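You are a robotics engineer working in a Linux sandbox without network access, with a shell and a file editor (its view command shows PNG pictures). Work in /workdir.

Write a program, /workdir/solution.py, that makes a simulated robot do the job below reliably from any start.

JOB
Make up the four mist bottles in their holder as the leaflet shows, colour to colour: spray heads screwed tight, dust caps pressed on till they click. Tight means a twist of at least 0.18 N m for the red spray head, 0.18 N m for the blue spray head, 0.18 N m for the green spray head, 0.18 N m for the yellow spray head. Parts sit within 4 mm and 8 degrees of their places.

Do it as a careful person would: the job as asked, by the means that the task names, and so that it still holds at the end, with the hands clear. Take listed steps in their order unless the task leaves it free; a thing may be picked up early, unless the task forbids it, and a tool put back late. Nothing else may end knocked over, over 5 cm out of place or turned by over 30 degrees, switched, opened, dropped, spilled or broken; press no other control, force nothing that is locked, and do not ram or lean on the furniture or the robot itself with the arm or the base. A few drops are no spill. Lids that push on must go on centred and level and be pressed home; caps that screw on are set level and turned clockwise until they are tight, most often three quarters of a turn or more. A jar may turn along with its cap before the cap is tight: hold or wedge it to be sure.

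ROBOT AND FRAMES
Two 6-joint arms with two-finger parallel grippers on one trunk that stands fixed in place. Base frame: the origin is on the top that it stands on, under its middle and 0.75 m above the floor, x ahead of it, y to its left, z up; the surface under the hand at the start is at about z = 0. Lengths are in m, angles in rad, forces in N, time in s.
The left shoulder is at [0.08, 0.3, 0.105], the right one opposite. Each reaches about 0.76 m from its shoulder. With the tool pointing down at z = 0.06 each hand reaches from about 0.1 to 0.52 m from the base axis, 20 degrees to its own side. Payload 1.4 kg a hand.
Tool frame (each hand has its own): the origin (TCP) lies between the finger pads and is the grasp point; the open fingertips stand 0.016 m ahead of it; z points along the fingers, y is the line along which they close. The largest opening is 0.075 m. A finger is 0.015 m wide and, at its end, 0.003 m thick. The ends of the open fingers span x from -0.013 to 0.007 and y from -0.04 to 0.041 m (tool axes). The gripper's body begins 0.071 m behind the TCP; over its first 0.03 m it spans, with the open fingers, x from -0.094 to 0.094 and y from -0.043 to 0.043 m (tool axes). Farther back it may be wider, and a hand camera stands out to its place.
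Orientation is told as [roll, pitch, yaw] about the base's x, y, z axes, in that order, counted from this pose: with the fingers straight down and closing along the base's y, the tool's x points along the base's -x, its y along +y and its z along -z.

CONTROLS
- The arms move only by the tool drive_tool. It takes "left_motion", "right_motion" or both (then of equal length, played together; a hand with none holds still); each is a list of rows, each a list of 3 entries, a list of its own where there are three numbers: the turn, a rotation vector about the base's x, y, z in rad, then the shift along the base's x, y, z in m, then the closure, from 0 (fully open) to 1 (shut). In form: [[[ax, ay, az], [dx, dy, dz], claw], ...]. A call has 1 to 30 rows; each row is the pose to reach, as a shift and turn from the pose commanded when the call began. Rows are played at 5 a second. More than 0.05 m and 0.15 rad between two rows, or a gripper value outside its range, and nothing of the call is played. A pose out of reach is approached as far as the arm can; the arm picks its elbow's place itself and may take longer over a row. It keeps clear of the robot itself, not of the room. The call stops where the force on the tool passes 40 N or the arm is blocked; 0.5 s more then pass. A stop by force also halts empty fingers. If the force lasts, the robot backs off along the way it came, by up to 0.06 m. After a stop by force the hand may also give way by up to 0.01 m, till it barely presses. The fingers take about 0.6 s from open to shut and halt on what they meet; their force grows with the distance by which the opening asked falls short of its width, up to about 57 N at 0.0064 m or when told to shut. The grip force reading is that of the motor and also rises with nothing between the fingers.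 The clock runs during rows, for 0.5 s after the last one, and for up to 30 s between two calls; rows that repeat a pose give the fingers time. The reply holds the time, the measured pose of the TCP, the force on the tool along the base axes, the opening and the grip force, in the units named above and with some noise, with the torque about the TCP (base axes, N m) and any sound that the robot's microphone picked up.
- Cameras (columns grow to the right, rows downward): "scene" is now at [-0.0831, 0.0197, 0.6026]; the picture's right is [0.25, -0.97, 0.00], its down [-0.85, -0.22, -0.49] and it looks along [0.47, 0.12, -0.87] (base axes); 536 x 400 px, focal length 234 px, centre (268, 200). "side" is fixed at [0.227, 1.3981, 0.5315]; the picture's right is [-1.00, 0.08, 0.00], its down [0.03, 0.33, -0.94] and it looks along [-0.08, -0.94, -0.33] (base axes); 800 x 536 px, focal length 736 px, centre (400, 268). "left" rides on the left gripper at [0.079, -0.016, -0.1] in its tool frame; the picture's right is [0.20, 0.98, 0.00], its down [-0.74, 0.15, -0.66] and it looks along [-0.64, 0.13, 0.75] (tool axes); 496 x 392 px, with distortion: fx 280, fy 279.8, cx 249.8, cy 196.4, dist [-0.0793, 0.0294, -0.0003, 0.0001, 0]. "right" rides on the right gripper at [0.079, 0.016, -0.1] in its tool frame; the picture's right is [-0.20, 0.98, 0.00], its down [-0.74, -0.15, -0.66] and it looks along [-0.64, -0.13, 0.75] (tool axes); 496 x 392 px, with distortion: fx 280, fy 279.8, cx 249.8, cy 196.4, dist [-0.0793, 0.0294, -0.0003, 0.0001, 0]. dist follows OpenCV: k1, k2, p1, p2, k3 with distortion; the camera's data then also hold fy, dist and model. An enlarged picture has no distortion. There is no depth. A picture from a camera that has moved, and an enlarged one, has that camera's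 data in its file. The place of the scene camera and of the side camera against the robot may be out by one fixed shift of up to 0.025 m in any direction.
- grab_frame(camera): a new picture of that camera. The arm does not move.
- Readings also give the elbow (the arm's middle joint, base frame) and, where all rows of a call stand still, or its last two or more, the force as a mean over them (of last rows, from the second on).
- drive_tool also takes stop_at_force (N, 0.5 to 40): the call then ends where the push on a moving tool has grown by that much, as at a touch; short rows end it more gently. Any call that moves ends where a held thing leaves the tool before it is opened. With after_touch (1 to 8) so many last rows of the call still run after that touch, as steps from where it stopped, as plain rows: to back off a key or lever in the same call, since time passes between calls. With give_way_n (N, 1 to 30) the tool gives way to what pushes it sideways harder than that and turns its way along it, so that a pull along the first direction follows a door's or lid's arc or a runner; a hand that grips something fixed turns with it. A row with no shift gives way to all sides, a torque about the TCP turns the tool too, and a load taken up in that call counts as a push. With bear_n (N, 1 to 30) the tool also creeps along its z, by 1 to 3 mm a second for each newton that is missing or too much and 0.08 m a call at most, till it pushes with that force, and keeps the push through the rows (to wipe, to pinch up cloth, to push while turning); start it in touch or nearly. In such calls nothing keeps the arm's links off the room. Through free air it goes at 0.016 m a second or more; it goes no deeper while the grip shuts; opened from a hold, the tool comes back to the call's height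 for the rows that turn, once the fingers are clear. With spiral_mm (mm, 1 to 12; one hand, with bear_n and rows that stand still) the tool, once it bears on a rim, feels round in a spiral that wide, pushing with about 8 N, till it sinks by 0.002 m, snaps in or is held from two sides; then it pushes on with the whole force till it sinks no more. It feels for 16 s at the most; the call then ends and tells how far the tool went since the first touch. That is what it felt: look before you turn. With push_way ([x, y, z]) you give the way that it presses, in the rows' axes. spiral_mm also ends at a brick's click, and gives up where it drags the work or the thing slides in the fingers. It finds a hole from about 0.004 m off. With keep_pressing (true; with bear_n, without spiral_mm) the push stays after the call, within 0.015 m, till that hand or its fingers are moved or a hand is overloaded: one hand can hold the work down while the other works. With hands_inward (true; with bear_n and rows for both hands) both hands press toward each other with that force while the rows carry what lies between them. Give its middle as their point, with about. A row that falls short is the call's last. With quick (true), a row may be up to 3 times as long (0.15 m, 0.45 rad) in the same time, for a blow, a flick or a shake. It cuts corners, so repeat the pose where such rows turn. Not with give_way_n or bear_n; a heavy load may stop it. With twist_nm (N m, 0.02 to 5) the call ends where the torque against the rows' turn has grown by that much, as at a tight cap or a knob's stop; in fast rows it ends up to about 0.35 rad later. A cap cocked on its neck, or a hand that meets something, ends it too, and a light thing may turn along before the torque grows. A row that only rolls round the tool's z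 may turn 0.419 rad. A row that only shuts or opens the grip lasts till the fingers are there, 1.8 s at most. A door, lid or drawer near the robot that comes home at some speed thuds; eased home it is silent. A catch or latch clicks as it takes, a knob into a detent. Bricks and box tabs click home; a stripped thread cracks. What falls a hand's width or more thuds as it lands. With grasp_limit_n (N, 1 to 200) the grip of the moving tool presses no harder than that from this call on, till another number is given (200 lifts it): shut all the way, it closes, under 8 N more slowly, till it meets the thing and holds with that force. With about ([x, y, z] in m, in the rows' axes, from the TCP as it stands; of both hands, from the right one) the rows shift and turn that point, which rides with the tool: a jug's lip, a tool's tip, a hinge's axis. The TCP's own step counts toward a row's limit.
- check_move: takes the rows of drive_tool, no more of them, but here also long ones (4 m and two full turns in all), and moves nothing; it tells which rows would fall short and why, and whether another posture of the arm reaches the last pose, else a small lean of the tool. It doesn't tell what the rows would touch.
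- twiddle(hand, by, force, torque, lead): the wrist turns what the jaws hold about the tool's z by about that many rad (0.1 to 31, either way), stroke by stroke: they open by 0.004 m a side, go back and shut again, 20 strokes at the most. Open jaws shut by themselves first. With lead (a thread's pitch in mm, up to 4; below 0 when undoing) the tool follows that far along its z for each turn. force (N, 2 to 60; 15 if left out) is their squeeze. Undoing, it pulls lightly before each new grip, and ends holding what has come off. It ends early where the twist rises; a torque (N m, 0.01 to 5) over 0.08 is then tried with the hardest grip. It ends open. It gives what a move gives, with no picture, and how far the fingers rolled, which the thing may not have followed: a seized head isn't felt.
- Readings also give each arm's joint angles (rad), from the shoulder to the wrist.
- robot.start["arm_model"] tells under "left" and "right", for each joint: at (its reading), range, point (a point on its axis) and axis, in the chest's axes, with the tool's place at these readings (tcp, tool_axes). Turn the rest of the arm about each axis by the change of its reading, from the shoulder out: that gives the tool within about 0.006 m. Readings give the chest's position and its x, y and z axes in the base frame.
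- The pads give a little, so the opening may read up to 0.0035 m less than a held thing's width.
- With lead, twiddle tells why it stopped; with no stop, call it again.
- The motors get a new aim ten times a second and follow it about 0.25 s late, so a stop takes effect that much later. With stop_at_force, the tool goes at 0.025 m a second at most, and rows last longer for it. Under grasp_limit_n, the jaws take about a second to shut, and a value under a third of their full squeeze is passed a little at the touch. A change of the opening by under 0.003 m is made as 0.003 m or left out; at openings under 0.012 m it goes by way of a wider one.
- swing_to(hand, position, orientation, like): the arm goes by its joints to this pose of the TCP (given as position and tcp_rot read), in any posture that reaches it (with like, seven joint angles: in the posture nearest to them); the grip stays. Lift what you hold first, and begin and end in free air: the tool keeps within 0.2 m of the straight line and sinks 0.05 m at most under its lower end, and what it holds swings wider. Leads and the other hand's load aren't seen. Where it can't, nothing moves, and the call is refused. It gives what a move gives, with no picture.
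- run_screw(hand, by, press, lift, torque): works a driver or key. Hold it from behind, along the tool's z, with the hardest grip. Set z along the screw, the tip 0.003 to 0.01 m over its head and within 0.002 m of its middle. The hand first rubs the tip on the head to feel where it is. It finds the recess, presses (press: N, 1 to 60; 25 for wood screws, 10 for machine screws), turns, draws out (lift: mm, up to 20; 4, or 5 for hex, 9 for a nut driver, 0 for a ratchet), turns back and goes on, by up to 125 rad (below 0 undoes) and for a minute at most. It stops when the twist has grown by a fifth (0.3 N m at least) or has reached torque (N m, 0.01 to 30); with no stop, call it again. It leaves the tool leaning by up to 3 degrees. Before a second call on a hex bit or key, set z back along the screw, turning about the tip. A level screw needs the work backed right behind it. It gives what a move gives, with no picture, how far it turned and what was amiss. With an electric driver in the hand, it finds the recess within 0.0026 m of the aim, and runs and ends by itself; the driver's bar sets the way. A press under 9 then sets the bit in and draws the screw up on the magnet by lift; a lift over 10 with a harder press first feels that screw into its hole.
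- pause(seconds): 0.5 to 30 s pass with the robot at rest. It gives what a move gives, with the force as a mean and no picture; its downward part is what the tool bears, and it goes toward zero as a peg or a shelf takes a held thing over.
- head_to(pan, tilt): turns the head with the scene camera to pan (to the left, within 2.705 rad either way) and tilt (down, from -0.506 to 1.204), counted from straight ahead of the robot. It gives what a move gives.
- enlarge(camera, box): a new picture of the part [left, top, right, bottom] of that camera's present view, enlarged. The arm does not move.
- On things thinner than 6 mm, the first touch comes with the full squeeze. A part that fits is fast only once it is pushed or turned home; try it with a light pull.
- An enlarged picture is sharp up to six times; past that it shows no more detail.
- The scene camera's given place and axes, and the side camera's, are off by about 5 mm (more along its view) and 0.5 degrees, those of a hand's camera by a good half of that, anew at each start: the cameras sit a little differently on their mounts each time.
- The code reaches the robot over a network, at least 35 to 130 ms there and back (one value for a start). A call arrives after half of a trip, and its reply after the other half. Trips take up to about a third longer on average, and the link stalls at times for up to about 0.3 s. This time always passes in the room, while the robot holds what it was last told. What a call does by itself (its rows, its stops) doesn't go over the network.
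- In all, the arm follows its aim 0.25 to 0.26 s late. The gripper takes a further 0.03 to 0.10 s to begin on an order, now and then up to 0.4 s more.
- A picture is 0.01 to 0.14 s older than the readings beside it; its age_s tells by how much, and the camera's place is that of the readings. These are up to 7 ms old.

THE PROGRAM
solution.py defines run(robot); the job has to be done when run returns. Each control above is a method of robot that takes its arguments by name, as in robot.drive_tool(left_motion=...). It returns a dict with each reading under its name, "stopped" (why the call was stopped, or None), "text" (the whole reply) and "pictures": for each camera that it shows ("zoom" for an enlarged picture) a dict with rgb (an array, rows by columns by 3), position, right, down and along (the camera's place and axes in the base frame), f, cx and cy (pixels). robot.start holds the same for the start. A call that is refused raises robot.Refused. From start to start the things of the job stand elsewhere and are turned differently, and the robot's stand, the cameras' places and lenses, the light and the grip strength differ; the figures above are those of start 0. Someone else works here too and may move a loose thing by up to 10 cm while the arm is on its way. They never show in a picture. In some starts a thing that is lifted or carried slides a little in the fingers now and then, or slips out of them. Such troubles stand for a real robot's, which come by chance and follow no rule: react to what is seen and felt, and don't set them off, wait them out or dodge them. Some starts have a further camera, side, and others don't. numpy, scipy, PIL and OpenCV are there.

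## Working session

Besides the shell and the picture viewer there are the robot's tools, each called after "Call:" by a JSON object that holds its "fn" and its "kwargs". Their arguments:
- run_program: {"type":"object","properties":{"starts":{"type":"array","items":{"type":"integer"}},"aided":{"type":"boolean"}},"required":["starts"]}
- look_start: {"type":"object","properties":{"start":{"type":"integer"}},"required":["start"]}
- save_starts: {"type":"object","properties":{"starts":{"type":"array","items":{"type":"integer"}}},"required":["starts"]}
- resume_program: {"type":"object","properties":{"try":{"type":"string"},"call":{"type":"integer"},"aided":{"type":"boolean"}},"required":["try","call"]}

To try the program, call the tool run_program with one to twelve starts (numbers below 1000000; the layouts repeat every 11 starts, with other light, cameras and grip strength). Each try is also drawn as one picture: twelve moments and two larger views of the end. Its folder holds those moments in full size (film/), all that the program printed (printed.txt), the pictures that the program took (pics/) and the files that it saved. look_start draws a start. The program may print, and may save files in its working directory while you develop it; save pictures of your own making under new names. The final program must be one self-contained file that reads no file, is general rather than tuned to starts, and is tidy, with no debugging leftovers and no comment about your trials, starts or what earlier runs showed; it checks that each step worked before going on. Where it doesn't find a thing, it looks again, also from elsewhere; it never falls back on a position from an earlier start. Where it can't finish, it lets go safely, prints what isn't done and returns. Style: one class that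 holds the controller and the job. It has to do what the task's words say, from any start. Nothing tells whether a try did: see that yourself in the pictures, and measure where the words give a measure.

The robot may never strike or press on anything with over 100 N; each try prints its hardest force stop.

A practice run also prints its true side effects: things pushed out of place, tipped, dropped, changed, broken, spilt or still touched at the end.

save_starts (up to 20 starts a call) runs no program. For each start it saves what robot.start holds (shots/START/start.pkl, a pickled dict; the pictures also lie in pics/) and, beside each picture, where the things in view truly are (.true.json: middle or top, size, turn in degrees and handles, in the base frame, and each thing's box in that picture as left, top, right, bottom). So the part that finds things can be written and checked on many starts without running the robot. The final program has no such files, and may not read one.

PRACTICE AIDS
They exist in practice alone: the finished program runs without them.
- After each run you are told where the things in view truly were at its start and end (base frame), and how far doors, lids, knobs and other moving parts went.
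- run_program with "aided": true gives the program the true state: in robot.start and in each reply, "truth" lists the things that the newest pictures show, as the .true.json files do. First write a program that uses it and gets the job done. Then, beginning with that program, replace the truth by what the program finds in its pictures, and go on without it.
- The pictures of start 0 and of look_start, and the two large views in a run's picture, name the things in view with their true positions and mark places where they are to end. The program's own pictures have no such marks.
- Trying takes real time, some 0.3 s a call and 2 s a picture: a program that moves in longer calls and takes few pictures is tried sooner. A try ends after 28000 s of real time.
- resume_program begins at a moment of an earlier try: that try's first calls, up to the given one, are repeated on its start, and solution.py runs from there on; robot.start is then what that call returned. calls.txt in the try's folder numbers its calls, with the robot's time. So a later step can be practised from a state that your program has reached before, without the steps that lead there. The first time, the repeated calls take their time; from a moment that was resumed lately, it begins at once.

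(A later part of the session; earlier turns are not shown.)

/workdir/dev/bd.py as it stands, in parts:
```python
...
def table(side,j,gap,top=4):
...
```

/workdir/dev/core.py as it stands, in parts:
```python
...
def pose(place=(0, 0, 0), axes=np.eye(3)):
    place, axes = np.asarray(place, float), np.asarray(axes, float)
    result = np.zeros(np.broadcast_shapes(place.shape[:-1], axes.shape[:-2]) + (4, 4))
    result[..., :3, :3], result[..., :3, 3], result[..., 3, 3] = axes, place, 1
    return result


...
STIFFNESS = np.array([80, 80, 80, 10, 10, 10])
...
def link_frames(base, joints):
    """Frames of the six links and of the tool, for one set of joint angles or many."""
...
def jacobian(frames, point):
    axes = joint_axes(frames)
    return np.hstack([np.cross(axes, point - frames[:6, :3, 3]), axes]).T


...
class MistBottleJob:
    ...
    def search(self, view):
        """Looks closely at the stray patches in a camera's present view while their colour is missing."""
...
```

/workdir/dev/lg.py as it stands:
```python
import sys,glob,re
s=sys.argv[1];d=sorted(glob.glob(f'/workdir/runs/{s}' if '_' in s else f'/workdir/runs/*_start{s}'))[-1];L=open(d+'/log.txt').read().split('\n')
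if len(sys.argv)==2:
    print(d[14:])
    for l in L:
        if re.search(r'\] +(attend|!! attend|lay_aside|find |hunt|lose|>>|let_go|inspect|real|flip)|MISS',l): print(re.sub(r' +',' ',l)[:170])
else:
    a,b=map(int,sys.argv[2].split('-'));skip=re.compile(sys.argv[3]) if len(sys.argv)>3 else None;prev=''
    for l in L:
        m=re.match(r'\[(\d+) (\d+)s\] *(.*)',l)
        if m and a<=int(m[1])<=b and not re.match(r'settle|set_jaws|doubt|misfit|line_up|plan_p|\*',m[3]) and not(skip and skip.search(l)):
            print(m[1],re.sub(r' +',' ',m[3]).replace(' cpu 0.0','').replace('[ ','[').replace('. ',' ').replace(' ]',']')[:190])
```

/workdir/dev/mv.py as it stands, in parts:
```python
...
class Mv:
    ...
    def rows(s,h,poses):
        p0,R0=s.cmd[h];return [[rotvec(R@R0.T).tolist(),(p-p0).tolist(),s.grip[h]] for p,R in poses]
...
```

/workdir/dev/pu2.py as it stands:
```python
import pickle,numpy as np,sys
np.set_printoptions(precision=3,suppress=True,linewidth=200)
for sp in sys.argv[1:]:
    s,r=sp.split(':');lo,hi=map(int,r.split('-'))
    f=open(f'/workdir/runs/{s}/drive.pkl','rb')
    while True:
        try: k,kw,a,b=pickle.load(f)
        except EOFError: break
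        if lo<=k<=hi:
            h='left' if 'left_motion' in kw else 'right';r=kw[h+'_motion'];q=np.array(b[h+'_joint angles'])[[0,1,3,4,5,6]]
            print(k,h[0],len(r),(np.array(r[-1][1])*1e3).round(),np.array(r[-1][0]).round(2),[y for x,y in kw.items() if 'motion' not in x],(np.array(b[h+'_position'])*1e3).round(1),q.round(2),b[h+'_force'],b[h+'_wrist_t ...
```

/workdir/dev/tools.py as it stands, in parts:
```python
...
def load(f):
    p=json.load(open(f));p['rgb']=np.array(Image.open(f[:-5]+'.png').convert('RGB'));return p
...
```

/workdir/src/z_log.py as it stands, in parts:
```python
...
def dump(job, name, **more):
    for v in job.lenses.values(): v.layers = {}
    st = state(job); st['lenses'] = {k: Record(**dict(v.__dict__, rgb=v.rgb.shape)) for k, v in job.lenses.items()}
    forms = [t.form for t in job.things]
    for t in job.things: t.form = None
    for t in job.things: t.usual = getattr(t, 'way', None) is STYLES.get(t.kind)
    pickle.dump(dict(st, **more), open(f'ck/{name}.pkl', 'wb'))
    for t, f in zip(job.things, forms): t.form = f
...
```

```bash
cd /workdir/dev; export PYTHONPATH=$PYTHONPATH:/workdir/dev:/workdir; cat > bd2.py <<'E'
import pickle,re,collections
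from bd import *
o=pickle.load(open('/workdir/runs/046_start86/body.pkl','rb'))
fails=[];oks=[];why=collections.Counter()
for side,gap,qq,cl,oj,og,text in o:
    m=re.search(r'\(row (\d+): ([^;]*);',text)
    if not m: oks.append((side,gap,qq[-1],cl[-1]));continue
    why[m[2][:30]]+=1;r=int(m[1])-1
    if 'body' in m[2]: fails.append((side,gap,qq[r],cl[r],r,qq[r-1],cl[r-1]))
print(len(oks),why)
by=collections.defaultdict(list)
for side,gap,q,c,r,qp,cp in fails:
    t=table(side,q,gap,3);by[re.sub(r'[-+]?\d','',t[0][1])].append((round(t[0][0]),round(c*1e3),r,side,q,t))
for k,v in sorted(by.items(),key=lambda kv:-len(kv[1])):
    d=np.array([x[0] for x in v]);c=np.array([x[1] for x in v]);print(k,len(v),'dist pct',np.percentile(d,[0,25,50,75,90,100]),'clear',np.percentile(c,[50,90,100]))
print('OK cases')
bo=collections.defaultdict(list)
for side,gap,q,c in oks:
    t=table(side,q,gap,1);bo[re.sub(r'[-+]?\d','',t[0][1])].append(t[0][0])
for k,v in sorted(bo.items(),key=lambda kv:-len(kv[1])):
    if min(v)<25: print(k,len(v),np.percentile(v,[0,5,25,50]))
pickle.dump((fails,oks,dict(by)),open('/tmp/bd.pkl','wb'))
E
python bd2.py
```

```text
1236 Counter({"the arm would meet the robot's": 49, 'joint 4 at its end (1 is at th': 34, 'joint 3 at its end (1 is at th': 21, 'joint 1 at its end (1 is at th': 9, 'joint 6 at its end (1 is at th': 4, 'the arm would meet the other a': 2, 'joint 2 at its end (1 is at th': 1, 'joint 1, 4 at its end (1 is at': 1, 'joint 2, 3 at its end (1 is at': 1, 'joint 3, 4 at its end (1 is at': 1})
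fin/ofoot 18 dist pct [-20.   -8.   -4.   -1.2   5.8  22. ] clear [ 5.5 24.3 27. ]
fin/foot 8 dist pct [-5.  35.8 39.5 56.2 78.6 87. ] clear [38. 60. 60.]
fin/trunk 7 dist pct [-1.   3.   6.   8.   9.8 11. ] clear [3.  7.8 9. ]
fin/mast 4 dist pct [-4.  -1.   1.   2.2  2.7  3. ] clear [-0.5  0.7  1. ]
cam/ofoot 3 dist pct [-16.  -12.5  -9.   -6.5  -5.   -4. ] clear [6.  8.4 9. ]
fin/upper 2 dist pct [-2.   7.5 17.  26.5 32.2 36. ] clear [ 8.  17.6 20. ]
cam/mast 2 dist pct [-14.  -10.8  -7.5  -4.2  -2.3  -1. ] clear [-12.   -6.4  -5. ]
wrist/mast 2 dist pct [33.  35.  37.  39.  40.2 41. ] clear [25.  28.2 29. ]
cam/upper 1 dist pct [7. 7. 7. 7. 7. 7.] clear [-7. -7. -7.]
cam/trunk 1 dist pct [-6. -6. -6. -6. -6. -6.] clear [-11. -11. -11.]
wrist/oupper 1 dist pct [37. 37. 37. 37. 37. 37.] clear [20. 20. 20.]
OK cases
fin/foot 293 [-4.4 -1.  19.2 61.4]
cam/upper 207 [-1.   9.1 29.5 67.2]
cam/foot 155 [-2.8  2.4 24.7 51. ]
fin/trunk 90 [-2.8  1.7 13.  44.6]
fin/upper 79 [-1.6  5.1 22.4 62.6]
fin/ofoot 66 [-8.8 -5.6  4.6 34. ]
cam/trunk 62 [-1.7  2.4 48.3 86. ]
palm/foot 58 [-4.2  3.1 41.7 82.4]
cam/ofoot 41 [-14.5   0.2  28.6  66.6]
palm/upper 29 [-4.2  7.9 29.2 88.8]
fin/mast 23 [-1.6 -0.9  4.2 10.5]
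fin/oupper 20 [-3.1 -0.9  7.8 16.9]
cam/mast 18 [ 0.8  1.4  9.1 17.7]
palm/trunk 13 [ 6.9  7.6 12.9 24.4]
palm/ofoot 12 [ 2.6  4.7 10.1 36.7]
wrist/mast 12 [ 5.7  7.2 12.  21.3]
fin/base 10 [11.9 12.8 15.8 25.7]
wrist/oupper 9 [18.5 21.4 27.9 56.4]
palm/mast 8 [-0.9 -0.7  1.8 10.5]
cam/base 7 [17.3 17.4 18.3 28.7]
wrist/trunk 4 [ 9.8 16.1 41.  82.8]
wrist/ofoot 3 [ 5.9 12.7 40.  74.2]
palm/base 3 [17.6 20.  29.4 41.1]
fore/mast 3 [ 8.3  9.7 14.9 21.5]
cam/obase 1 [12.9 12.9 12.9 12.9]
fin/obase 1 [-3.5 -3.5 -3.5 -3.5]
```

```bash
cd /workdir/dev; export PYTHONPATH=$PYTHONPATH:/workdir/dev:/workdir; python - <<'E'
import pickle
from bd import *
np.set_printoptions(precision=2)
fails,oks,by=pickle.load(open('/tmp/bd.pkl','rb'))
for k,v in by.items():
    for d,c,r,side,q,t in v:
        if c>3:
            fr=link_frames(pose((.06,.3*side,.105)),q)
            print(k,d,c,'row',r,side,q,'tcp',(fr[6,:3,3]*1e3).round(),'wr',(fr[4,:3,3]*1e3).round(),[f'{n} {d:.0f}' for d,n in t[:2]])
E
```

```text
fin/foot 87 60 row 9 1 [ 1.77  0.    2.02  1.29  0.02 -1.35] tcp [ 63. 522.  83.] wr [ 10. 549. 244.] ['fin+0/foot 87', 'fin+1/foot 87']
fin/foot 37 29 row 9 1 [ 2.38  0.24  2.08  1.34  0.05 -0.6 ] tcp [-27. 427.  49.] wr [-132.  483.  173.] ['fin+0/foot 37', 'fin+1/foot 41']
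fin/foot 75 60 row 9 1 [ 2.14  0.17  2.03  1.35  0.38 -1.02] tcp [ 38. 515.  83.] wr [-84. 527. 203.] ['fin+2/foot 75', 'fin+3/foot 75']
fin/foot 32 32 row 9 -1 [ 1.45 -0.1   2.16  1.44 -0.43 -1.83] tcp [  49. -132.   75.] wr [ 86. -89. 238.] ['fin+0/foot 32', 'fin+1/foot 33']
fin/foot 40 40 row 9 -1 [-2.15  0.14  1.97  1.51 -0.14  1.04] tcp [  19. -475.   96.] wr [ -83. -520.  227.] ['fin-0/foot 40', 'fin-1/foot 44']
fin/foot 50 50 row 9 1 [ 1.96 -0.07  2.08  1.21 -0.07 -0.97] tcp [  5. 498.  78.] wr [-33. 525. 244.] ['fin+0/foot 50', 'fin+1/foot 50']
fin/foot 39 36 row 9 -1 [-1.08  0.09  2.22  1.34 -0.32  1.11] tcp [ 206. -383.   65.] wr [ 168. -502.  183.] ['fin-4/foot 39', 'fin-5/foot 39']
fin/ofoot -1 20 row 13 1 [-1.5   0.61  1.37  0.97  0.37  1.51] tcp [  76. -163.   39.] wr [  92. -132.  207.] ['fin+2/ofoot -1', 'fin+3/ofoot -1']
fin/ofoot -2 5 row 18 1 [-1.49  0.65  1.36  0.9   0.08 -0.51] tcp [  61. -147.   23.] wr [  96. -143.  192.] ['fin-3/ofoot -2', 'fin-4/ofoot 1']
fin/ofoot -20 18 row 12 1 [-1.55  0.54  1.43  0.72 -0.28 -0.86] tcp [  85. -184.   61.] wr [  70. -137.  226.] ['fin-0/ofoot -20', 'fin-1/ofoot -14']
fin/ofoot 22 24 row 9 -1 [ 1.58  0.63  1.22  1.26 -0.06 -1.65] tcp [ 93. 139.  65.] wr [ 58. 130. 233.] ['fin-2/ofoot 22', 'fin-3/ofoot 22']
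fin/ofoot -4 7 row 12 -1 [ 1.36  0.76  1.09  1.08 -0.13  1.57] tcp [102. 206.  59.] wr [158. 159. 215.] ['fin+0/ofoot -4', 'fin+1/ofoot -3']
fin/ofoot -4 6 row 17 -1 [1.7  0.71 1.26 1.12 0.34 1.84] tcp [ 14. 165.  24.] wr [  1. 141. 194.] ['fin+3/ofoot -4', 'fin+4/ofoot -1']
fin/ofoot 17 27 row 9 1 [-1.56  0.63  1.12  1.44  0.25  2.03] tcp [  61. -136.   87.] wr [  64. -125.  259.] ['fin+0/ofoot 17', 'fin+1/ofoot 17']
fin/ofoot 1 4 row 18 1 [-1.46  0.6   1.48  0.59  0.13  0.5 ] tcp [ 113. -184.   23.] wr [ 109. -142.  190.] ['fin-3/ofoot 1', 'fin-2/ofoot 3']
fin/ofoot -8 22 row 13 1 [-1.56  0.59  1.4   1.    0.13 -1.85] tcp [  -1. -164.   53.] wr [  63. -127.  208.] ['fin-1/ofoot -8', 'fin-0/ofoot -7']
fin/ofoot -7 5 row 12 1 [-1.63  0.7   1.1   1.27 -0.3  -1.49] tcp [  43. -155.   65.] wr [  36. -146.  237.] ['fin-0/ofoot -7', 'fin-1/ofoot -7']
fin/ofoot 1 21 row 12 -1 [ 1.35  0.51  1.68  0.45 -0.76 -0.75] tcp [ 69. 168.  39.] wr [151. 109. 178.] ['fin-2/ofoot 1', 'fin-3/ofoot 1']
fin/ofoot -8 25 row 13 -1 [ 1.21  0.71  1.43  0.81 -0.62  2.03] tcp [114. 201.  44.] wr [219. 116. 151.] ['fin-0/ofoot -8', 'fin-1/ofoot -3']
cam/ofoot -16 6 row 14 1 [-1.42  0.8   1.15  0.6  -0.52 -0.77] tcp [ 198. -249.   40.] wr [ 134. -196.  190.] ['cam0/ofoot -16', 'cam1/ofoot -8']
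cam/ofoot -9 9 row 17 -1 [1.41 0.84 1.06 1.3  0.58 1.62] tcp [189. 141.  23.] wr [136. 157. 186.] ['cam0/ofoot -9', 'cam1/ofoot 2']
fin/upper 36 20 row 9 -1 [ 2.55 -0.6   2.43  1.23 -0.07 -1.43] tcp [ -37. -196.   77.] wr [ -47. -228.  246.] ['fin+4/upper 36', 'fin+5/upper 36']
fin/trunk 6 6 row 13 -1 [ 1.12  0.11  2.19  1.01 -0.48  1.18] tcp [ 55. -52.  51.] wr [173. -67. 175.] ['fin+0/trunk 6', 'fin+1/trunk 10']
fin/trunk 7 7 row 21 1 [-1.4  -0.33  2.33  0.8   0.71  1.12] tcp [23. 49. 90.] wr [ 95.  96. 239.] ['fin+0/trunk 7', 'fin+0/mast 13']
fin/trunk 9 9 row 14 1 [-1.19  0.29  2.02  0.91  0.47 -0.98] tcp [61.  4. 35.] wr [175.  11. 164.] ['fin-0/trunk 9', 'fin-1/trunk 12']
wrist/oupper 37 20 row 9 -1 [ 1.69  0.68  1.11  1.44  0.02 -1.5 ] tcp [ 59. 117.  76.] wr [ 10. 129. 240.] ['wrist1/oupper 37', 'fore1/mast 45']
wrist/mast 33 21 row 8 -1 [ 1.85 -0.44  2.26  1.24 -0.35 -1.44] tcp [  -4. -137.   96.] wr [  13. -141.  267.] ['wrist1/mast 33', 'fin+0/foot 46']
wrist/mast 41 29 row 9 -1 [ 2.   -0.54  2.43  1.04 -0.05 -1.59] tcp [  14. -116.   74.] wr [  -3. -163.  239.] ['wrist1/mast 41', 'fin+3/foot 45']
```

```bash
cd /workdir/dev; export PYTHONPATH=$PYTHONPATH:/workdir/dev:/workdir; python lg.py 86 1105-1166 | grep -v "left \[\|gap\|route" | cut -c1-250
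```

```text
(no output)
```

```bash
cd /workdir/dev; export PYTHONPATH=$PYTHONPATH:/workdir/dev:/workdir; cat lg.py ov.py; rm -rf ../runs/046_start86/log.txt; python lg.py 86 1105-1166 | grep -v "left \[\|gap\|route" | cut -c1-250
```

```text
import sys,glob,re
s=sys.argv[1];d=sorted(glob.glob(f'/workdir/runs/{s}' if '_' in s else f'/workdir/runs/*_start{s}'))[-1];L=open(d+'/log.txt').read().split('\n')
if len(sys.argv)==2:
    print(d[14:])
    for l in L:
        if re.search(r'\] +(attend|!! attend|lay_aside|find |hunt|lose|>>|let_go|inspect|real|flip)|MISS',l): print(re.sub(r' +',' ',l)[:170])
else:
    a,b=map(int,sys.argv[2].split('-'));skip=re.compile(sys.argv[3]) if len(sys.argv)>3 else None;prev=''
    for l in L:
        m=re.match(r'\[(\d+) (\d+)s\] *(.*)',l)
        if m and a<=int(m[1])<=b and not re.match(r'settle|set_jaws|doubt|misfit|line_up|plan_p|\*',m[3]) and not(skip and skip.search(l)):
            print(m[1],re.sub(r' +',' ',m[3]).replace(' cpu 0.0','').replace('[ ','[').replace('. ',' ').replace(' ]',']')[:190])
import sys,glob,cv2,numpy as np
def go(specs,n=4,w=420):
    ims=[]
    for sp in specs:
        run,ids=sp.split(':');d=sorted(glob.glob(f'/workdir/runs/{run}' if '_' in run else f'/workdir/runs/*_start{run}'))[-1]
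        for i in ids.split(','):
            a,_,b=i.partition('-')
            for k in range(int(a),int(b or a)+1):
                im=cv2.imread(f'{d}/ov/{k:04d}.jpg') if glob.glob(f'{d}/ov/{k:04d}.jpg') else None
                if im is not None: ims.append(cv2.resize(im,(w,int(w*.77)),interpolation=cv2.INTER_AREA))
    n=min(n,len(ims))
    while len(ims)%n:ims.append(ims[0]*0)
    cv2.imwrite('/tmp/a.png',np.vstack([np.hstack(ims[k:k+n]) for k in range(0,len(ims),n)]))
a=sys.argv[1:];n=4;w=420
if a[0].isdigit(): n=int(a.pop(0));w=520 if n<=3 else 420 if n==4 else 330
go(a,n,w)Traceback (most recent call last):
  File "/workdir/dev/lg.py", line 2, in <module>
    s=sys.argv[1];d=sorted(glob.glob(f'/workdir/runs/{s}' if '_' in s else f'/workdir/runs/*_start{s}'))[-1];L=open(d+'/log.txt').read().split('\n')
                                                                                                               ~~~~^^^^^^^^^^^^^^
FileNotFoundError: [Errno 2] No such file or directory: '/workdir/runs/046_start86/log.txt'
```

```bash
cd /workdir/dev; export PYTHONPATH=$PYTHONPATH:/workdir/dev:/workdir; python lg.py 045_start86 1105-1166 'left \[|gap|route' | cut -c1-250
```

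```text
1107 see#1107 left f445 0.3s ghe:0.84/1 ~yhe:0.61/2 ybo:0.92/1 | yhe E[1.6 0.8 0.7] 0d ybo E[1.3 0.8 -0.1] 0d MISS
1108 see#1108 scene f1518 0.3s ghe:0.97/0 ~ho:0.99/0 gbo:0.87/0 ybo:0.93/0 | yhe E[2 0.4 0.8] 0d MISS
1108 take_view right [0.07, 0.52, 0.13]
1112 TQ [0.04, -0.01, -0.02] F [0.3, -0.9, -1.0] z 122.3 [(119.0, 0, 0.073), (-103.0, 0, 0.149)]
1114 -> None 2.094 cpu 0.6
1114 stroke left yellow spray head [-5.6 0 17]  10
1116 see#1116 left f443 0.2s ghe:0.84/1 ~yhe:0.60/1 ybo:0.90/0 | yhe E[2 0.8 0.8] 0d ybo E[1.8 0.6 -0.1] 0d MISS
1117 see#1117 scene f1518 0.3s ghe:0.97/1 ~ho:0.99/0 gbo:0.89/0 ybo:0.94/1 | yhe E[1.7 0.6 0.8] 0d MISS
1117 take_view right [0.07, 0.52, 0.13]
1121 TQ [-0.07, -0.03, -0.04] F [-1.2, 2.6, 0.9] z 121.4 [(116.0, 0, 0.073), (138.0, 0, 0.148)]
1123 -> None 2.094 cpu 0.6
1123 stroke left yellow spray head [-5.6 0 17]  25
1128 see#1128 left f439 0.2s ghe:0.83/1 ~yhe:0.38/2 ybo:0.92/3 | yhe E[3 1.2 1] 1d ybo E[3.4 1 0] 1d MISS
1129 see#1129 scene f1532 0.2s ghe:0.95/0 ~ho:0.98/0 gbo:0.89/0 ybo:0.92/5 | yhe E[2.5 1.3 0.9] 0d MISS
1129 take_view right [0.07, 0.52, 0.13]
1129 lose yellow spray head
1129 !! line_up RuntimeError('the yellow spray head is not where it should be')
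1129 !! stroke RuntimeError('the yellow spray head is not where it should be')
1129 !! screw RuntimeError('the yellow spray head is not where it should be')
1129 !! attend RuntimeError('the yellow spray head is not where it should be')
1129 recover
1131 attend yellow spray head
1131 find yellow spray head
1134 see#1134 scene f1082 0.3s ho:1.00/0 | ho E[2 0.9 -0.2] 0d 
1134 turn_head -0.1447 0.8273
1137 see#1137 scene f1321 0.0s ra:0.98/1 | ra 
1137 turn_head 1.3 0.7185
1140 see#1140 scene f1532 0.2s | yhe E[2.6 1.3 0.9] 0d MISS
1140 -> 0.000523 -0.008562 0.003541
1140 screw yellow spray head
1140 plan_strokes yellow spray head
1140 -> left lean 10 arc 120 cpu 0.2
1143 see#1143 left f262 0.2s ghe:0.93/0 yhe:0.96/0 ho:1.00/0 ybo:0.86/0 | yhe E[2 1.4 0.8] 0d ybo E[2.4 1.3 -0.1] 0d 
1143 stroke left yellow spray head [-4.3 0 17.9]  25
1148 see#1148 left f468 0.2s ~yhe:0.60/2 ybo:0.88/2 | yhe E[1.9 1.5 0.7] 0d ybo E[2.3 1.3 -0.2] 0d MISS
1149 see#1149 scene f1518 0.2s ghe:0.94/0 ho:0.99/0 gbo:0.88/0 ybo:0.88/1 | yhe E[1.9 1.4 0.7] 0d MISS
1149 take_view right [0.07, 0.52, 0.13]
1155 >> stopped in row 7 (left hand): the torque grew by the amount asked; the commanded pose is now the measured one
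1155 TQ [-0.01, 0.0, -0.02] F [-0.3, 0.2, -0.2] z 120.4 [(95.0, 0, 0.073), (21.0, 0, 0.147)]
1157 -> stopped in row 7 (left hand): the torque grew by the amount 0.3491 cpu 0.5
1157 stroke left yellow spray head [-4.3 0 17.9]  25
1159 see#1159 left f472 0.2s ~ghe:0.96/0 yhe:0.63/1 ybo:0.93/3 | yhe E[1.7 1 1.5] 0d ybo E[2.2 1 -0.2] 1d 
1164 >> stopped in row 3 (left hand): the torque grew by the amount asked; the commanded pose is now the measured one
1164 TQ [-0.01, 0.03, -0.03] F [-1.6, 0.0, 2.0] z 121.2 [(86.0, 0, 0.073), (3.0, 0, 0.147)]
1166 -> stopped in row 3 (left hand): the torque grew by the amount 0 cpu 0.2
```

```bash
cd /workdir/dev; export PYTHONPATH=$PYTHONPATH:/workdir/dev:/workdir; python ov.py 3 045_start86:1116,1128,1129
```

```text
(no output)
```

View /tmp/a.png

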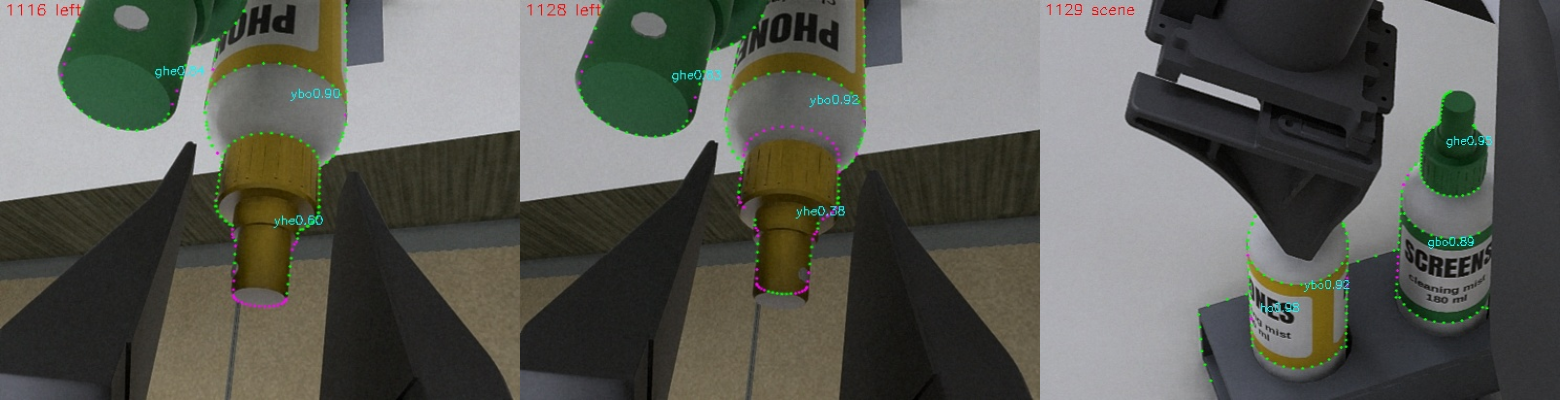

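```bash
cd /workdir/dev; export PYTHONPATH=$PYTHONPATH:/workdir/dev:/workdir; python lg.py 045_start87 770-900 'left \[|gap|route|see#|take_view' | cut -c1-170
```

```text
775 >> stopped in row 7 (right hand): the torque grew by the amount asked; the commanded pose is now the measured one
775 TQ [0.04, -0.09, 0.02] F [0.6, 0.4, 0.6] z 121.0 [(-154.0, 0, 0.073), (-177.0, 0, 0.148)]
777 -> stopped in row 7 (right hand): the torque grew by the amount 0.6981 cpu 0.3
777 stroke right red spray head [-8.1 0 13.3]  25
789 >> stopped in row 14 (right hand): the arm was blocked; the commanded pose is now the measured one
789 TQ [0.05, 0.0, 0.02] F [1.4, 0.3, 0.0] z 120.8 [(-163.0, 0, 0.073), (146.0, 0, 0.148)]
791 -> stopped in row 14 (right hand): the arm was blocked; the com 0 cpu 0.5
791 stroke right red spray head [-8.1 0 13.3]  21.75
808 >> stopped in row 12 (right hand): the arm was blocked; the commanded pose is now the measured one
808 TQ [0.09, 0.03, 0.02] F [-0.1, -0.3, 0.0] z 120.9 [(-164.0, 0, 0.073), (146.0, 0, 0.148)]
810 -> stopped in row 12 (right hand): the arm was blocked; the com 0 cpu 0.7
810 stroke right red spray head [-8.1 0 13.3]  18.92
828 >> stopped in row 11 (right hand): the arm was blocked; the commanded pose is now the measured one
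828 TQ [0.09, 0.03, 0.0] F [1.0, 0.1, -0.5] z 120.9 [(-164.0, 0, 0.073), (145.0, 0, 0.148)]
830 -> stopped in row 11 (right hand): the arm was blocked; the com 0 cpu 0.7
830 stroke right red spray head [-8.1 0 13.3]  17
836 >> stopped in row 10 (right hand): the arm was blocked; the commanded pose is now the measured one
836 TQ [0.38, 0.0, -0.07] F [-0.6, 0.1, -2.0] z 120.8 [(-164.0, 0, 0.073), (146.0, 0, 0.148)]
838 -> stopped in row 10 (right hand): the arm was blocked; the com 0 cpu 0.4
838 stroke right red spray head [-8.1 0 13.3]  17
854 >> stopped in row 10 (right hand): the arm was blocked; the commanded pose is now the measured one
854 TQ [0.15, 0.03, 0.03] F [0.5, 3.5, 0.5] z 120.7 [(-166.0, 0, 0.073), (144.0, 0, 0.148)]
856 -> stopped in row 10 (right hand): the arm was blocked; the com 0 cpu 0.5
856 stroke right red spray head [-8.1 0 13.3]  17
872 >> stopped in row 10 (right hand): the arm was blocked; the commanded pose is now the measured one
872 TQ [0.17, 0.06, -0.02] F [-1.1, 0.7, 0.2] z 120.7 [(-165.0, 0, 0.073), (144.0, 0, 0.148)]
874 -> stopped in row 10 (right hand): the arm was blocked; the com 0 cpu 0.5
874 stroke right red spray head [-8.1 0 13.3]  17
886 >> stopped in row 10 (right hand): the arm was blocked; the commanded pose is now the measured one
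886 TQ [0.25, -0.01, -0.01] F [0.4, 0.2, -1.4] z 120.9 [(-166.0, 0, 0.073), (144.0, 0, 0.148)]
888 -> stopped in row 10 (right hand): the arm was blocked; the com 0 cpu 0.4
888 stroke right red spray head [-8.1 0 13.3]  17
893 !! settle RuntimeError('the right arm does not reach')
893 !! line_up RuntimeError('the right arm does not reach')
893 !! stroke RuntimeError('the right arm does not reach')
893 !! screw RuntimeError('the right arm does not reach')
893 !! attend RuntimeError('the right arm does not reach')
893 recover
895 attend blue spray head
895 -> 0.4821 -0.1436 1.847
895 pick_up blue spray head
895 -> left ? [-6.8 0 13.6] cpu 0.3
```

```bash
cd /workdir/dev; export PYTHONPATH=$PYTHONPATH:/workdir/dev:/workdir; python pu2.py 045_start87:777-795 | cut -c1-200; grep -n "plan_strokes" -A1 ../runs/045_start87/log.txt | grep -- '->' | cut -c1-80;  python lg.py 045_start87 777-791 | cut -c1-220
```

```text
777 r 7 [ 4. -3.  5.] [0.03 0.03 0.67] [] [194.2 255.3 137.8] [ 1.21  0.78  0.84  0.83  1.02 -0.48] [-1.0, -1.9, -0.2] [0.01, -0.03, -0.04] 
778 r 2 [3. 4. 4.] [ 0.03  0.01 -0.01] [] [197.4 259.8 140.7] [ 1.2   0.8   0.82  0.82  1.   -0.47] [3.2, 7.3, 3.3] [-0.09, -0.04, -0.08] 
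779 r 2 [-2. -2.  2.] [-0.   -0.01 -0.01] [] [195.  258.  137.1] [ 1.21  0.79  0.84  0.82  1.   -0.47] [1.4, 2.4, 0.8] [-0.01, -0.03, 0.07] 
780 r 2 [3. 1. 7.] [ 0.02 -0.01 -0.  ] [] [198.2 258.4 143.9] [ 1.2   0.78  0.83  0.82  1.01 -0.46] [-3.6, -7.2, -3.5] [0.05, 0.01, 0.02] 
781 r 2 [-3. -0. -7.] [-0.02  0.01  0.01] [] [195.7 258.2 144.4] [ 1.21  0.79  0.82  0.83  1.01 -0.47] [0.4, -0.8, 0.5] [0.0, 0.01, 0.0] 
783 r 2 [ 3.  3. -3.] [ 0.  0. -0.] [] [198.3 262.1 140.7] [ 1.21  0.82  0.78  0.84  1.01 -0.47] [-1.8, -1.5, -0.7] [0.03, -0.01, -0.01] 
784 r 2 [-2. -0.  3.] [ 0.01 -0.    0.  ] [] [195.5 261.7 137.9] [ 1.21  0.8   0.82  0.82  1.   -0.47] [3.9, 6.9, 1.6] [-0.09, 0.04, 0.06] 
785 r 2 [ 4. -0.  1.] [-0.01 -0.01 -0.01] [] [198.9 261.2 137.9] [ 1.2   0.81  0.82  0.82  1.01 -0.47] [-0.7, 2.0, 0.5] [0.01, -0.02, -0.06] 
786 r 2 [-3.  1.  3.] [0.   0.   0.01] [] [196.9 261.6 140.6] [ 1.21  0.81  0.8   0.83  1.01 -0.47] [-2.4, -7.0, -2.7] [0.02, 0.07, 0.0] 
788 r 1 [0. 0. 0.] [0 0 0] [200] [197.3 260.9 143.1] [ 1.21  0.81  0.79  0.84  1.01 -0.47] [-0.5, -1.2, -1.4] [-0.01, -0.03, 0.02] 
789 r 14 [ -21. -101. -150.] [-0.61  0.11 -0.04] [] [197.6 262.7 141.2] [ 1.21  0.81  0.8   0.82  1.01 -0.47] [1.4, 0.3, 0.0] [0.05, 0.0, 0.02] row 14  arm was blocke
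790 r 1 [0. 0. 0.] [0 0 0] [20] [196.7 259.9 139.3] [ 1.21  0.81  0.8   0.84  1.02 -0.47] [-1.3, -1.0, 0.2] [0.09, 0.02, 0.05] 
791 r 2 [1. 2. 3.] [0.02 0.   0.  ] [] [196.4 258.3 134.8] [ 1.21  0.82  0.8   0.85  1.02 -0.47] [-4.0, -8.3, -4.4] [0.08, 0.01, 0.02] 
792 r 2 [1. 3. 6.] [ 0.03 -0.    0.  ] [] [198.3 260.9 133.8] [ 1.21  0.81  0.82  0.82  1.02 -0.47] [-0.4, -0.9, -0.9] [-0.01, -0.03, 0.0] 
793 r 2 [-1.  1.  9.] [0.01 0.   0.  ] [] [197.1 262.5 144.7] [ 1.21  0.8   0.8   0.82  1.01 -0.47] [4.0, 7.2, 2.9] [-0.03, -0.01, 0.05] 
794 r 2 [ 0. -1. -8.] [-0.02  0.01  0.  ] [] [198.6 262.  142.1] [ 1.2   0.82  0.78  0.84  1.   -0.48] [-0.3, 0.0, 0.1] [0.03, 0.0, -0.02] 
795 r 2 [-2. -0.  1.] [ 0.   -0.   -0.01] [] [195.7 260.6 135.7] [ 1.21  0.8   0.83  0.81  1.01 -0.47] [-1.5, -4.6, -1.9] [0.05, 0.01, 0.06] 
795-[491 607s]      -> right lean 50 arc 60 cpu 0.1
1283-[936 1184s]      -> left lean 20 arc 80 cpu 0.2
1650-[1215 1599s]      -> left lean 20 arc 110 cpu 0.4
1945-[1431 1934s]      -> left lean 25 arc 110 cpu 0.4
2132-[1598 2199s]      -> left lean 25 arc 40 cpu 0.1
777 -> stopped in row 7 (right hand): the torque grew by the amount 0.6981 cpu 0.3
777 stroke right red spray head [-8.1 0 13.3]  25
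781 left [1 0.3 -3.2] [-0.1 0.2 -0.1] F [0.4, -0.8, 0.5]
782 see#782 right f400 0.2s rhe:0.87/3 rbo:0.96/0 bbo:0.93/1 tu:0.65/0 | rhe E[-0.2 0.3 1.2] 1d rbo E[0.1 -1.2 0.9] 0d 
786 left [0.4 0.1 0.6] [0 0.1 -0] F [-2.4, -7.0, -2.7]
787 see#787 right f393 0.2s rhe:0.85/0 rbo:0.94/0 bbo:0.93/0 tu:0.76/1 | rhe E[-0.2 0.2 1.2] 1d rbo E[0 -1.4 0.9] 0d 
787 left [0.4 0.1 0.4] [0 0.1 -0] F [-2.4, -7.0, -2.7]
788 gap 0.0284 57.4
789 >> stopped in row 14 (right hand): the arm was blocked; the commanded pose is now the measured one
789 TQ [0.05, 0.0, 0.02] F [1.4, 0.3, 0.0] z 120.8 [(-163.0, 0, 0.073), (146.0, 0, 0.148)]
790 gap 0.0462 0.1
791 -> stopped in row 14 (right hand): the arm was blocked; the com 0 cpu 0.5
791 stroke right red spray head [-8.1 0 13.3]  21.75
```

```bash
cd /workdir/dev; export PYTHONPATH=$PYTHONPATH:/workdir/dev:/workdir; python - <<'E'
import glob,pickle,numpy as np
from core import *
np.set_printoptions(precision=2,suppress=True,linewidth=200)
R=[]
for d in sorted(glob.glob('/workdir/runs/04[45]*')):
    f=open(d+'/drive.pkl','rb');prev=None
    while 1:
        try: n,kw,a,b=pickle.load(f)
        except EOFError: break
        if prev and prev.get('grasp_limit_n')==200:
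            s='left' if 'left_motion' in kw else 'right';rows=kw[s+'_motion'];side=1 if s=='left' else -1
            q=a[s+'_joint angles']; j=np.array([-side*q[0],q[1],q[3],q[4],side*(math.pi/2-q[5]),-side*q[6]])
            fr=link_frames(pose((.06,.3*side,.105)),j);dq=jacobian(fr,fr[6,:3,3])[2]/STIFFNESS
            R.append((np.linalg.norm(rows[-1][1]),np.linalg.norm(rows[-1][0]),25*abs(dq).max(),(b['stopped'] or '')[-70:-45],d[-11:],n,b[s+'_force'][2]))
        prev=kw
R.sort()
import collections
for lo in np.arange(0,.2,.02):
    r=[x for x in R if lo<=x[0]<lo+.02]
    if r: print(f'{lo:.2f}',len(r),'rot',np.percentile([x[1] for x in r],[0,100]),dict(collections.Counter(x[3] for x in r)), 'Fz',np.percentile([x[6] for x in r if not x[3]] or [0],[0,50,100]))
for x in R:
    if x[3] or x[0]>.095: print(np.array(x[:3]),x[3:])
E
```

```text
0.02 2 rot [0.15 0.15] {'': 2} Fz [17.9  18.75 19.6 ]
0.04 165 rot [0.15 0.29] {'': 148, 's are from after the stop': 17} Fz [16.  20.9 26.2]
0.06 72 rot [0.23 0.32] {'': 71, 's are from after the stop': 1} Fz [18.2 21.5 24.3]
0.08 11 rot [0.31 0.37] {'': 11} Fz [19.7 21.7 23. ]
0.12 17 rot [0.43 0.48] {'hand): the arm was blocke': 4, '': 13} Fz [20.3 22.7 26. ]
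0.14 1 rot [0.48 0.48] {'hand): the arm was blocke': 1} Fz [0. 0. 0.]
0.16 1 rot [0.55 0.55] {'hand): the arm was blocke': 1} Fz [0. 0. 0.]
0.18 21 rot [0.62 0.64] {'hand on something outside': 10, 'hand): the arm was blocke': 11} Fz [0. 0. 0.]
[0.05 0.23 0.08] ('s are from after the stop', '044_start81', 691, 0.8)
[0.05 0.24 0.08] ('s are from after the stop', '044_start81', 668, -0.1)
[0.05 0.24 0.08] ('s are from after the stop', '044_start81', 585, 0.5)
[0.05 0.24 0.08] ('s are from after the stop', '044_start81', 614, -0.1)
[0.05 0.24 0.08] ('s are from after the stop', '044_start81', 652, 0.9)
[0.05 0.24 0.08] ('s are from after the stop', '044_start81', 594, 0.2)
[0.05 0.24 0.08] ('s are from after the stop', '044_start81', 699, -0.6)
[0.05 0.24 0.08] ('s are from after the stop', '044_start81', 630, -0.4)
[0.05 0.24 0.08] ('s are from after the stop', '044_start81', 721, 0.5)
[0.05 0.24 0.08] ('s are from after the stop', '044_start81', 659, -0.7)
[0.05 0.24 0.08] ('s are from after the stop', '044_start81', 604, -0.2)
[0.05 0.24 0.08] ('s are from after the stop', '044_start81', 621, -0.4)
[0.05 0.24 0.08] ('s are from after the stop', '044_start81', 730, 0.1)
[0.05 0.24 0.08] ('s are from after the stop', '044_start81', 678, 0.1)
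[0.05 0.25 0.08] ('s are from after the stop', '044_start81', 639, 2.2)
[0.05 0.25 0.08] ('s are from after the stop', '044_start81', 708, 0.3)
[0.06 0.25 0.09] ('s are from after the stop', '045_start92', 1281, 1.7)
[0.06 0.25 0.1 ] ('s are from after the stop', '044_start77', 1086, 3.6)
[0.1  0.37 0.13] ('', '044_start83', 810, 21.5)
[0.1  0.36 0.13] ('', '044_start83', 783, 21.7)
[0.1  0.37 0.13] ('', '045_start94', 765, 22.1)
[0.1  0.37 0.13] ('', '044_start83', 798, 19.7)
[0.13 0.43 0.29] ('hand): the arm was blocke', '045_start87', 836, -2.0)
[0.13 0.43 0.29] ('hand): the arm was blocke', '045_start87', 872, 0.2)
[0.13 0.43 0.29] ('hand): the arm was blocke', '045_start87', 854, 0.5)
[0.13 0.44 0.29] ('hand): the arm was blocke', '045_start87', 886, -1.4)
[0.13 0.46 0.21] ('', '045_start89', 681, 23.9)
[0.13 0.47 0.21] ('', '044_start78', 823, 23.0)
[0.13 0.47 0.21] ('', '044_start78', 937, 22.0)
[0.13 0.47 0.21] ('', '044_start78', 950, 20.3)
[0.13 0.47 0.21] ('', '045_start89', 725, 25.7)
[0.13 0.47 0.21] ('', '045_start89', 701, 22.0)
[0.13 0.47 0.2 ] ('', '045_start89', 656, 23.2)
[0.14 0.48 0.21] ('', '044_start78', 853, 21.9)
[0.14 0.47 0.21] ('', '044_start78', 975, 22.7)
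[0.14 0.47 0.2 ] ('', '044_start78', 994, 21.4)
[0.14 0.48 0.21] ('', '044_start78', 878, 20.7)
[0.14 0.48 0.21] ('', '044_start78', 902, 26.0)
[0.14 0.48 0.2 ] ('', '044_start78', 922, 23.4)
[0.15 0.48 0.29] ('hand): the arm was blocke', '045_start87', 828, -0.5)
[0.16 0.55 0.29] ('hand): the arm was blocke', '045_start87', 808, 0.0)
[0.18 0.62 0.29] ('hand on something outside', '044_start76', 842, 3.0)
[0.18 0.63 0.28] ('hand): the arm was blocke', '044_start76', 906, 0.3)
[0.18 0.63 0.29] ('hand on something outside', '044_start76', 1082, 1.5)
[0.18 0.63 0.29] ('hand): the arm was blocke', '044_start76', 893, 0.7)
[0.18 0.63 0.29] ('hand on something outside', '044_start76', 830, 2.7)
[0.18 0.63 0.29] ('hand): the arm was blocke', '045_start87', 789, 0.0)
[0.18 0.63 0.29] ('hand on something outside', '044_start76', 812, 1.0)
[0.18 0.63 0.29] ('hand): the arm was blocke', '044_start76', 1006, 1.3)
[0.18 0.63 0.29] ('hand): the arm was blocke', '044_start76', 993, 0.3)
[0.18 0.63 0.29] ('hand): the arm was blocke', '044_start76', 975, 0.5)
[0.18 0.63 0.29] ('hand): the arm was blocke', '044_start76', 852, 0.9)
[0.18 0.63 0.29] ('hand): the arm was blocke', '044_start76', 1126, 0.1)
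[0.18 0.63 0.29] ('hand on something outside', '044_start76', 870, 1.9)
[0.18 0.63 0.29] ('hand on something outside', '044_start76', 1046, 2.5)
[0.18 0.63 0.29] ('hand): the arm was blocke', '044_start76', 952, 0.3)
[0.18 0.63 0.29] ('hand on something outside', '044_start76', 939, 2.7)
[0.18 0.63 0.29] ('hand on something outside', '044_start76', 1059, 2.2)
[0.18 0.63 0.29] ('hand on something outside', '044_start76', 1100, 3.0)
[0.18 0.63 0.29] ('hand): the arm was blocke', '044_start76', 1113, 2.3)
[0.19 0.63 0.29] ('hand on something outside', '044_start76', 1024, 2.4)
[0.19 0.64 0.29] ('hand): the arm was blocke', '044_start76', 929, 0.9)
```

```bash
cd /workdir/dev; export PYTHONPATH=$PYTHONPATH:/workdir/dev:/workdir; for a in 87:1098-1104 89:1014-1020 92:571-578 92:1276-1282; do echo == $a; python lg.py 045_start${a%:*} ${a#*:} 'take_view|route' | cut -c1-150; done; echo; python lg.py 045_start92 610-626 | cut -c1-200; echo;  python lg.py 045_start95 305-330 | cut -c1-200
```

```text
== 87:1098-1104
1099 left [0.2 -0.6 0.1] [-0.2 -0 -0.1] F [0.0, 0.1, 0.0]
1100 see#1100 left f448 0.2s rhe:0.84/0 bhe:0.89/0 rbo:0.92/0 bbo:0.89/1 gbo:0.81/1 tu:0.65/0 | bhe E[1.4 0.3 1] 3d bbo E[1.2 0.6 -0.1] 1d 
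1100 left [0.4 -0.5 0] [-0.2 -0 -0.2] F [0.0, 0.1, 0.0]
1101 gap 0.0281 58.5
1103 >> stopped in row 3 (left hand): the force on the tool passed its limit at 40 N (the readings are from after the stop); the commanded pose is now
1103 TQ [0.0, 0.03, -0.02] F [-1.6, -0.2, 5.1] z 120.6 [(-65.0, 0, 0.073), (66.0, 0, 0.147)]
1104 gap 0.0462 0.1
== 89:1014-1020
1016 left [0 0.2 0] [0.1 -0.3 0.1] F [0.0, 0.5, 0.3]
1017 gap 0.028 59.0
1019 >> stopped in row 8 (right hand): the force on the tool passed its limit at 40 N (the readings are from after the stop); the commanded pose is no
1019 TQ [0.02, -0.01, 0.03] F [-2.1, 0.6, 2.0] z 121.5 [(-75.0, 0, 0.073), (19.0, 0, 0.147)]
1020 gap 0.046 0.2
== 92:571-578
572 left [0.4 0.5 -0] [0.2 -0 -0.1] F [-0.5, 0.3, 0.4]
573 see#573 left f444 0.2s rhe:0.89/0 rbo:0.84/1 bbo:0.85/1 | rhe E[1.6 0.5 0.8] 2d rbo E[2.1 1.2 -0.7] 1d 
574 left [-0.6 0.1 -0.1] [0.1 -0.2 -0.1] F [-1.2, -0.5, 0.1]
575 gap 0.0291 60.3
577 >> stopped in row 12 (left hand): the force on the tool passed its limit at 40 N (the readings are from after the stop); the commanded pose is now
577 TQ [0.03, 0.04, -0.01] F [-1.0, 0.1, 2.3] z 121.0 [(11.0, 0, 0.073), (-113.0, 0, 0.147)]
578 gap 0.046 0.1
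== 92:1276-1282
1276 left [-0.3 0.2 -0.3] [0.1 0.3 -0.1] F [0.2, 2.5, -1.5]
1277 see#1277 left f436 0.2s rhe:0.91/0 bhe:0.81/0 ghe:0.92/1 rbo:0.89/0 bbo:0.92/0 gbo:0.91/1 | bhe E[-0.4 -0.1 0.6] 1d bbo E[-1.8 -0.6 -0.2] 2d 
1279 left [0.5 -0.4 -0.2] [0 0.1 -0] F [0.5, -0.6, 0.9]
1280 gap 0.0289 60.2
1281 >> stopped in row 6 (left hand): the force on the tool passed its limit at 40 N (the readings are from after the stop); the commanded pose is now
1281 TQ [0.01, -0.02, 0.0] F [-1.4, -0.3, 1.7] z 120.3 [(-60.0, 0, 0.073), (-70.0, 0, 0.147)]
1282 gap 0.0458 0.0

612 left [-0 0 0.1] [-0.1 -0.1 -0.2] F [-0.6, -0.9, 0.1]
613 gap 0.0299 16.4
614 left [0.3 1.5 2.7] [-0.1 -0.3 0] F [0.7, 0.5, -0.8]
615 see#615 right f375 0.1s bhe:0.87/0 | bhe E[4.2 -0.2 -0.8] 1d 
615 deliver blue spray head
615 -> [0 0 0.] 0.8714
615 put_down right blue mist bottle [0 0 129.]
615 route right [1.5, 0.45, 1.67, 0.76, 1.38, -1.84] 2 legs cpu 0.3
618 see#618 right f262 0.7s rhe:0.97/1 bhe:0.87/0 ~yhe:0.57/7 ~ho:0.61/0 bbo:0.81/3 gbo:0.66/1 ybo:0.87/1 tu:0.77/1 tu:0.77/0 | bhe E[2.1 2.1 -0.5] 0d bbo E[0.9 1.3 -0.2] 0d 
621 left [0.3 0.3 0.4] [0.2 0.2 0.1] F [0.1, -1.5, 0.0]
622 TIPPED blue mist bottle 0.65->0.76 0
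622 see#622 right f522 1.2s rhe:0.89/1 bhe:0.83/0 bbo:0.76/1 ~gbo:0.67/3 tu:0.82/1 | bhe E[2.4 2.1 -0.1] 1d bbo E[0.8 1.6 -0.5] 1d 
622 -> 0.001057
623 see#623 scene f1211 0.4s rhe:0.95/2 bhe:0.94/1 ~yhe:0.01/0 rbo:0.96/0 gbo:0.72/0 tu:0.82/2 | bhe E[3 1.7 -0.8] 1d 
623 -> 0.001054
623 take_view left [0.28, 0.09, 0.16]
623 route left [-0.16, -0.84, 2.21, 1.01, 0.65, -1.21] 1 legs
625 see#625 left f1176 0.5s bhe:0.83/2 ~bbo:0.44/1 ~tu:0.87/1 | bhe E[3.1 0.8 -0.7] 0d 
625 -> 0.00105
625 !! settle RuntimeError('the right arm does not reach')
625 !! line_up RuntimeError('the right arm does not reach')
625 !! put_down RuntimeError('the right arm does not reach')
625 !! deliver RuntimeError('the right arm does not reach')
625 !! attend RuntimeError('the right arm does not reach')
625 recover

306 see#306 left f872 0.2s gbo:0.90/0 tu:0.94/0 | tu E[1.5 0.9 -2.9] 1d gbo E[0.2 0 0.1] 0d 
306 -> 0.002861
306 route left [0.0, -0.9, 2.0, -0.2, 0.0, 0.0] 2 legs cpu 0.1
312 left [0.6 -0.1 0.8] [0.2 -0.2 0] F [-0.8, -0.6, -0.2]
314 left [0.3 -0.1 0.4] [-0 -0 0.1] F [0.0, 0.8, 0.7]
315 TIPPED green mist bottle 0.45->0.76 7
315 see#315 right f429 0.9s bbo:0.84/3 gbo:0.76/7 tu:0.76/4 tu:0.89/6 | tu E[1.3 1.8 2.9] 1d gbo E[-1.2 0.6 2.1] 2d 
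315 -> 0.001053
315 !! settle RuntimeError('the right arm does not reach')
315 !! line_up RuntimeError('the right arm does not reach')
315 !! put_down RuntimeError('the right arm does not reach')
315 !! deliver RuntimeError('the right arm does not reach')
315 !! attend RuntimeError('the right arm does not reach')
315 recover
317 left [-0.8 0.5 2.8] [0.3 -0.1 0.2] F [0.1, -1.0, -0.9]
317 attend dip tube
317 let_go right
317 plan_relay dip tube ? [[0.0], [1.0]] .
317 -> 0.59 [126 -154.2 2] cpu 0.8
317 lay_aside right [126 -154.2 2]
317 -> [0 0 0.] 0.6288
317 route right [0.71, 0.12, 1.57, 1.4, -0.01, 0.36] 2 legs cpu 0.1
320 see#320 right f262 0.3s rca:1.00/1 bca:0.97/1 gca:0.97/1 yca:0.95/1 ho:1.00/1 ra:0.99/1 tu:0.81/1 | tu E[0.6 -0.3 -1.5] 172d 
323 left [-0.9 -0.4 -0.6] [-0.1 0.1 -0.1] F [0.5, 0.7, 0.4]
324 see#324 right f262 0.2s rca:0.95/0 gca:0.96/0 yca:0.90/1 tu:0.78/2 | tu E[-0.6 -0.2 0.2] 172d 
325 left [0.5 -0.1 -0.2] [-0.1 -0 0.3] F [-0.4, 1.0, 0.4]
325 release right None [125 -153.5 2] [0.0, 0.0, 0.0, 0.01, 0.01, 0.06]
326 gap 0.0297 0.1
327 left [-1.7 -0.3 -0] [-0.2 0.3 -0.1] F [-1.0, 0.3, -1.1]
328 see#328 right f422 0.1s tu:0.77/0 | tu E[0.4 0.2 -0.2] 172d 
328 attend green mist bottle
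328 -> 0.001294 0.002213 0.03071
328 attend dip tube
328 -> 0.3111 -0.01319 0.004908
328 pick_up dip tube
328 -> right ? [0.9 7.4 130] cpu 0.2
328 gap 0.0297 0.0
328 route right [0.96, -0.01, 2.63, -1.02, 1.03, 0.03] 2 legs cpu 0.2
```

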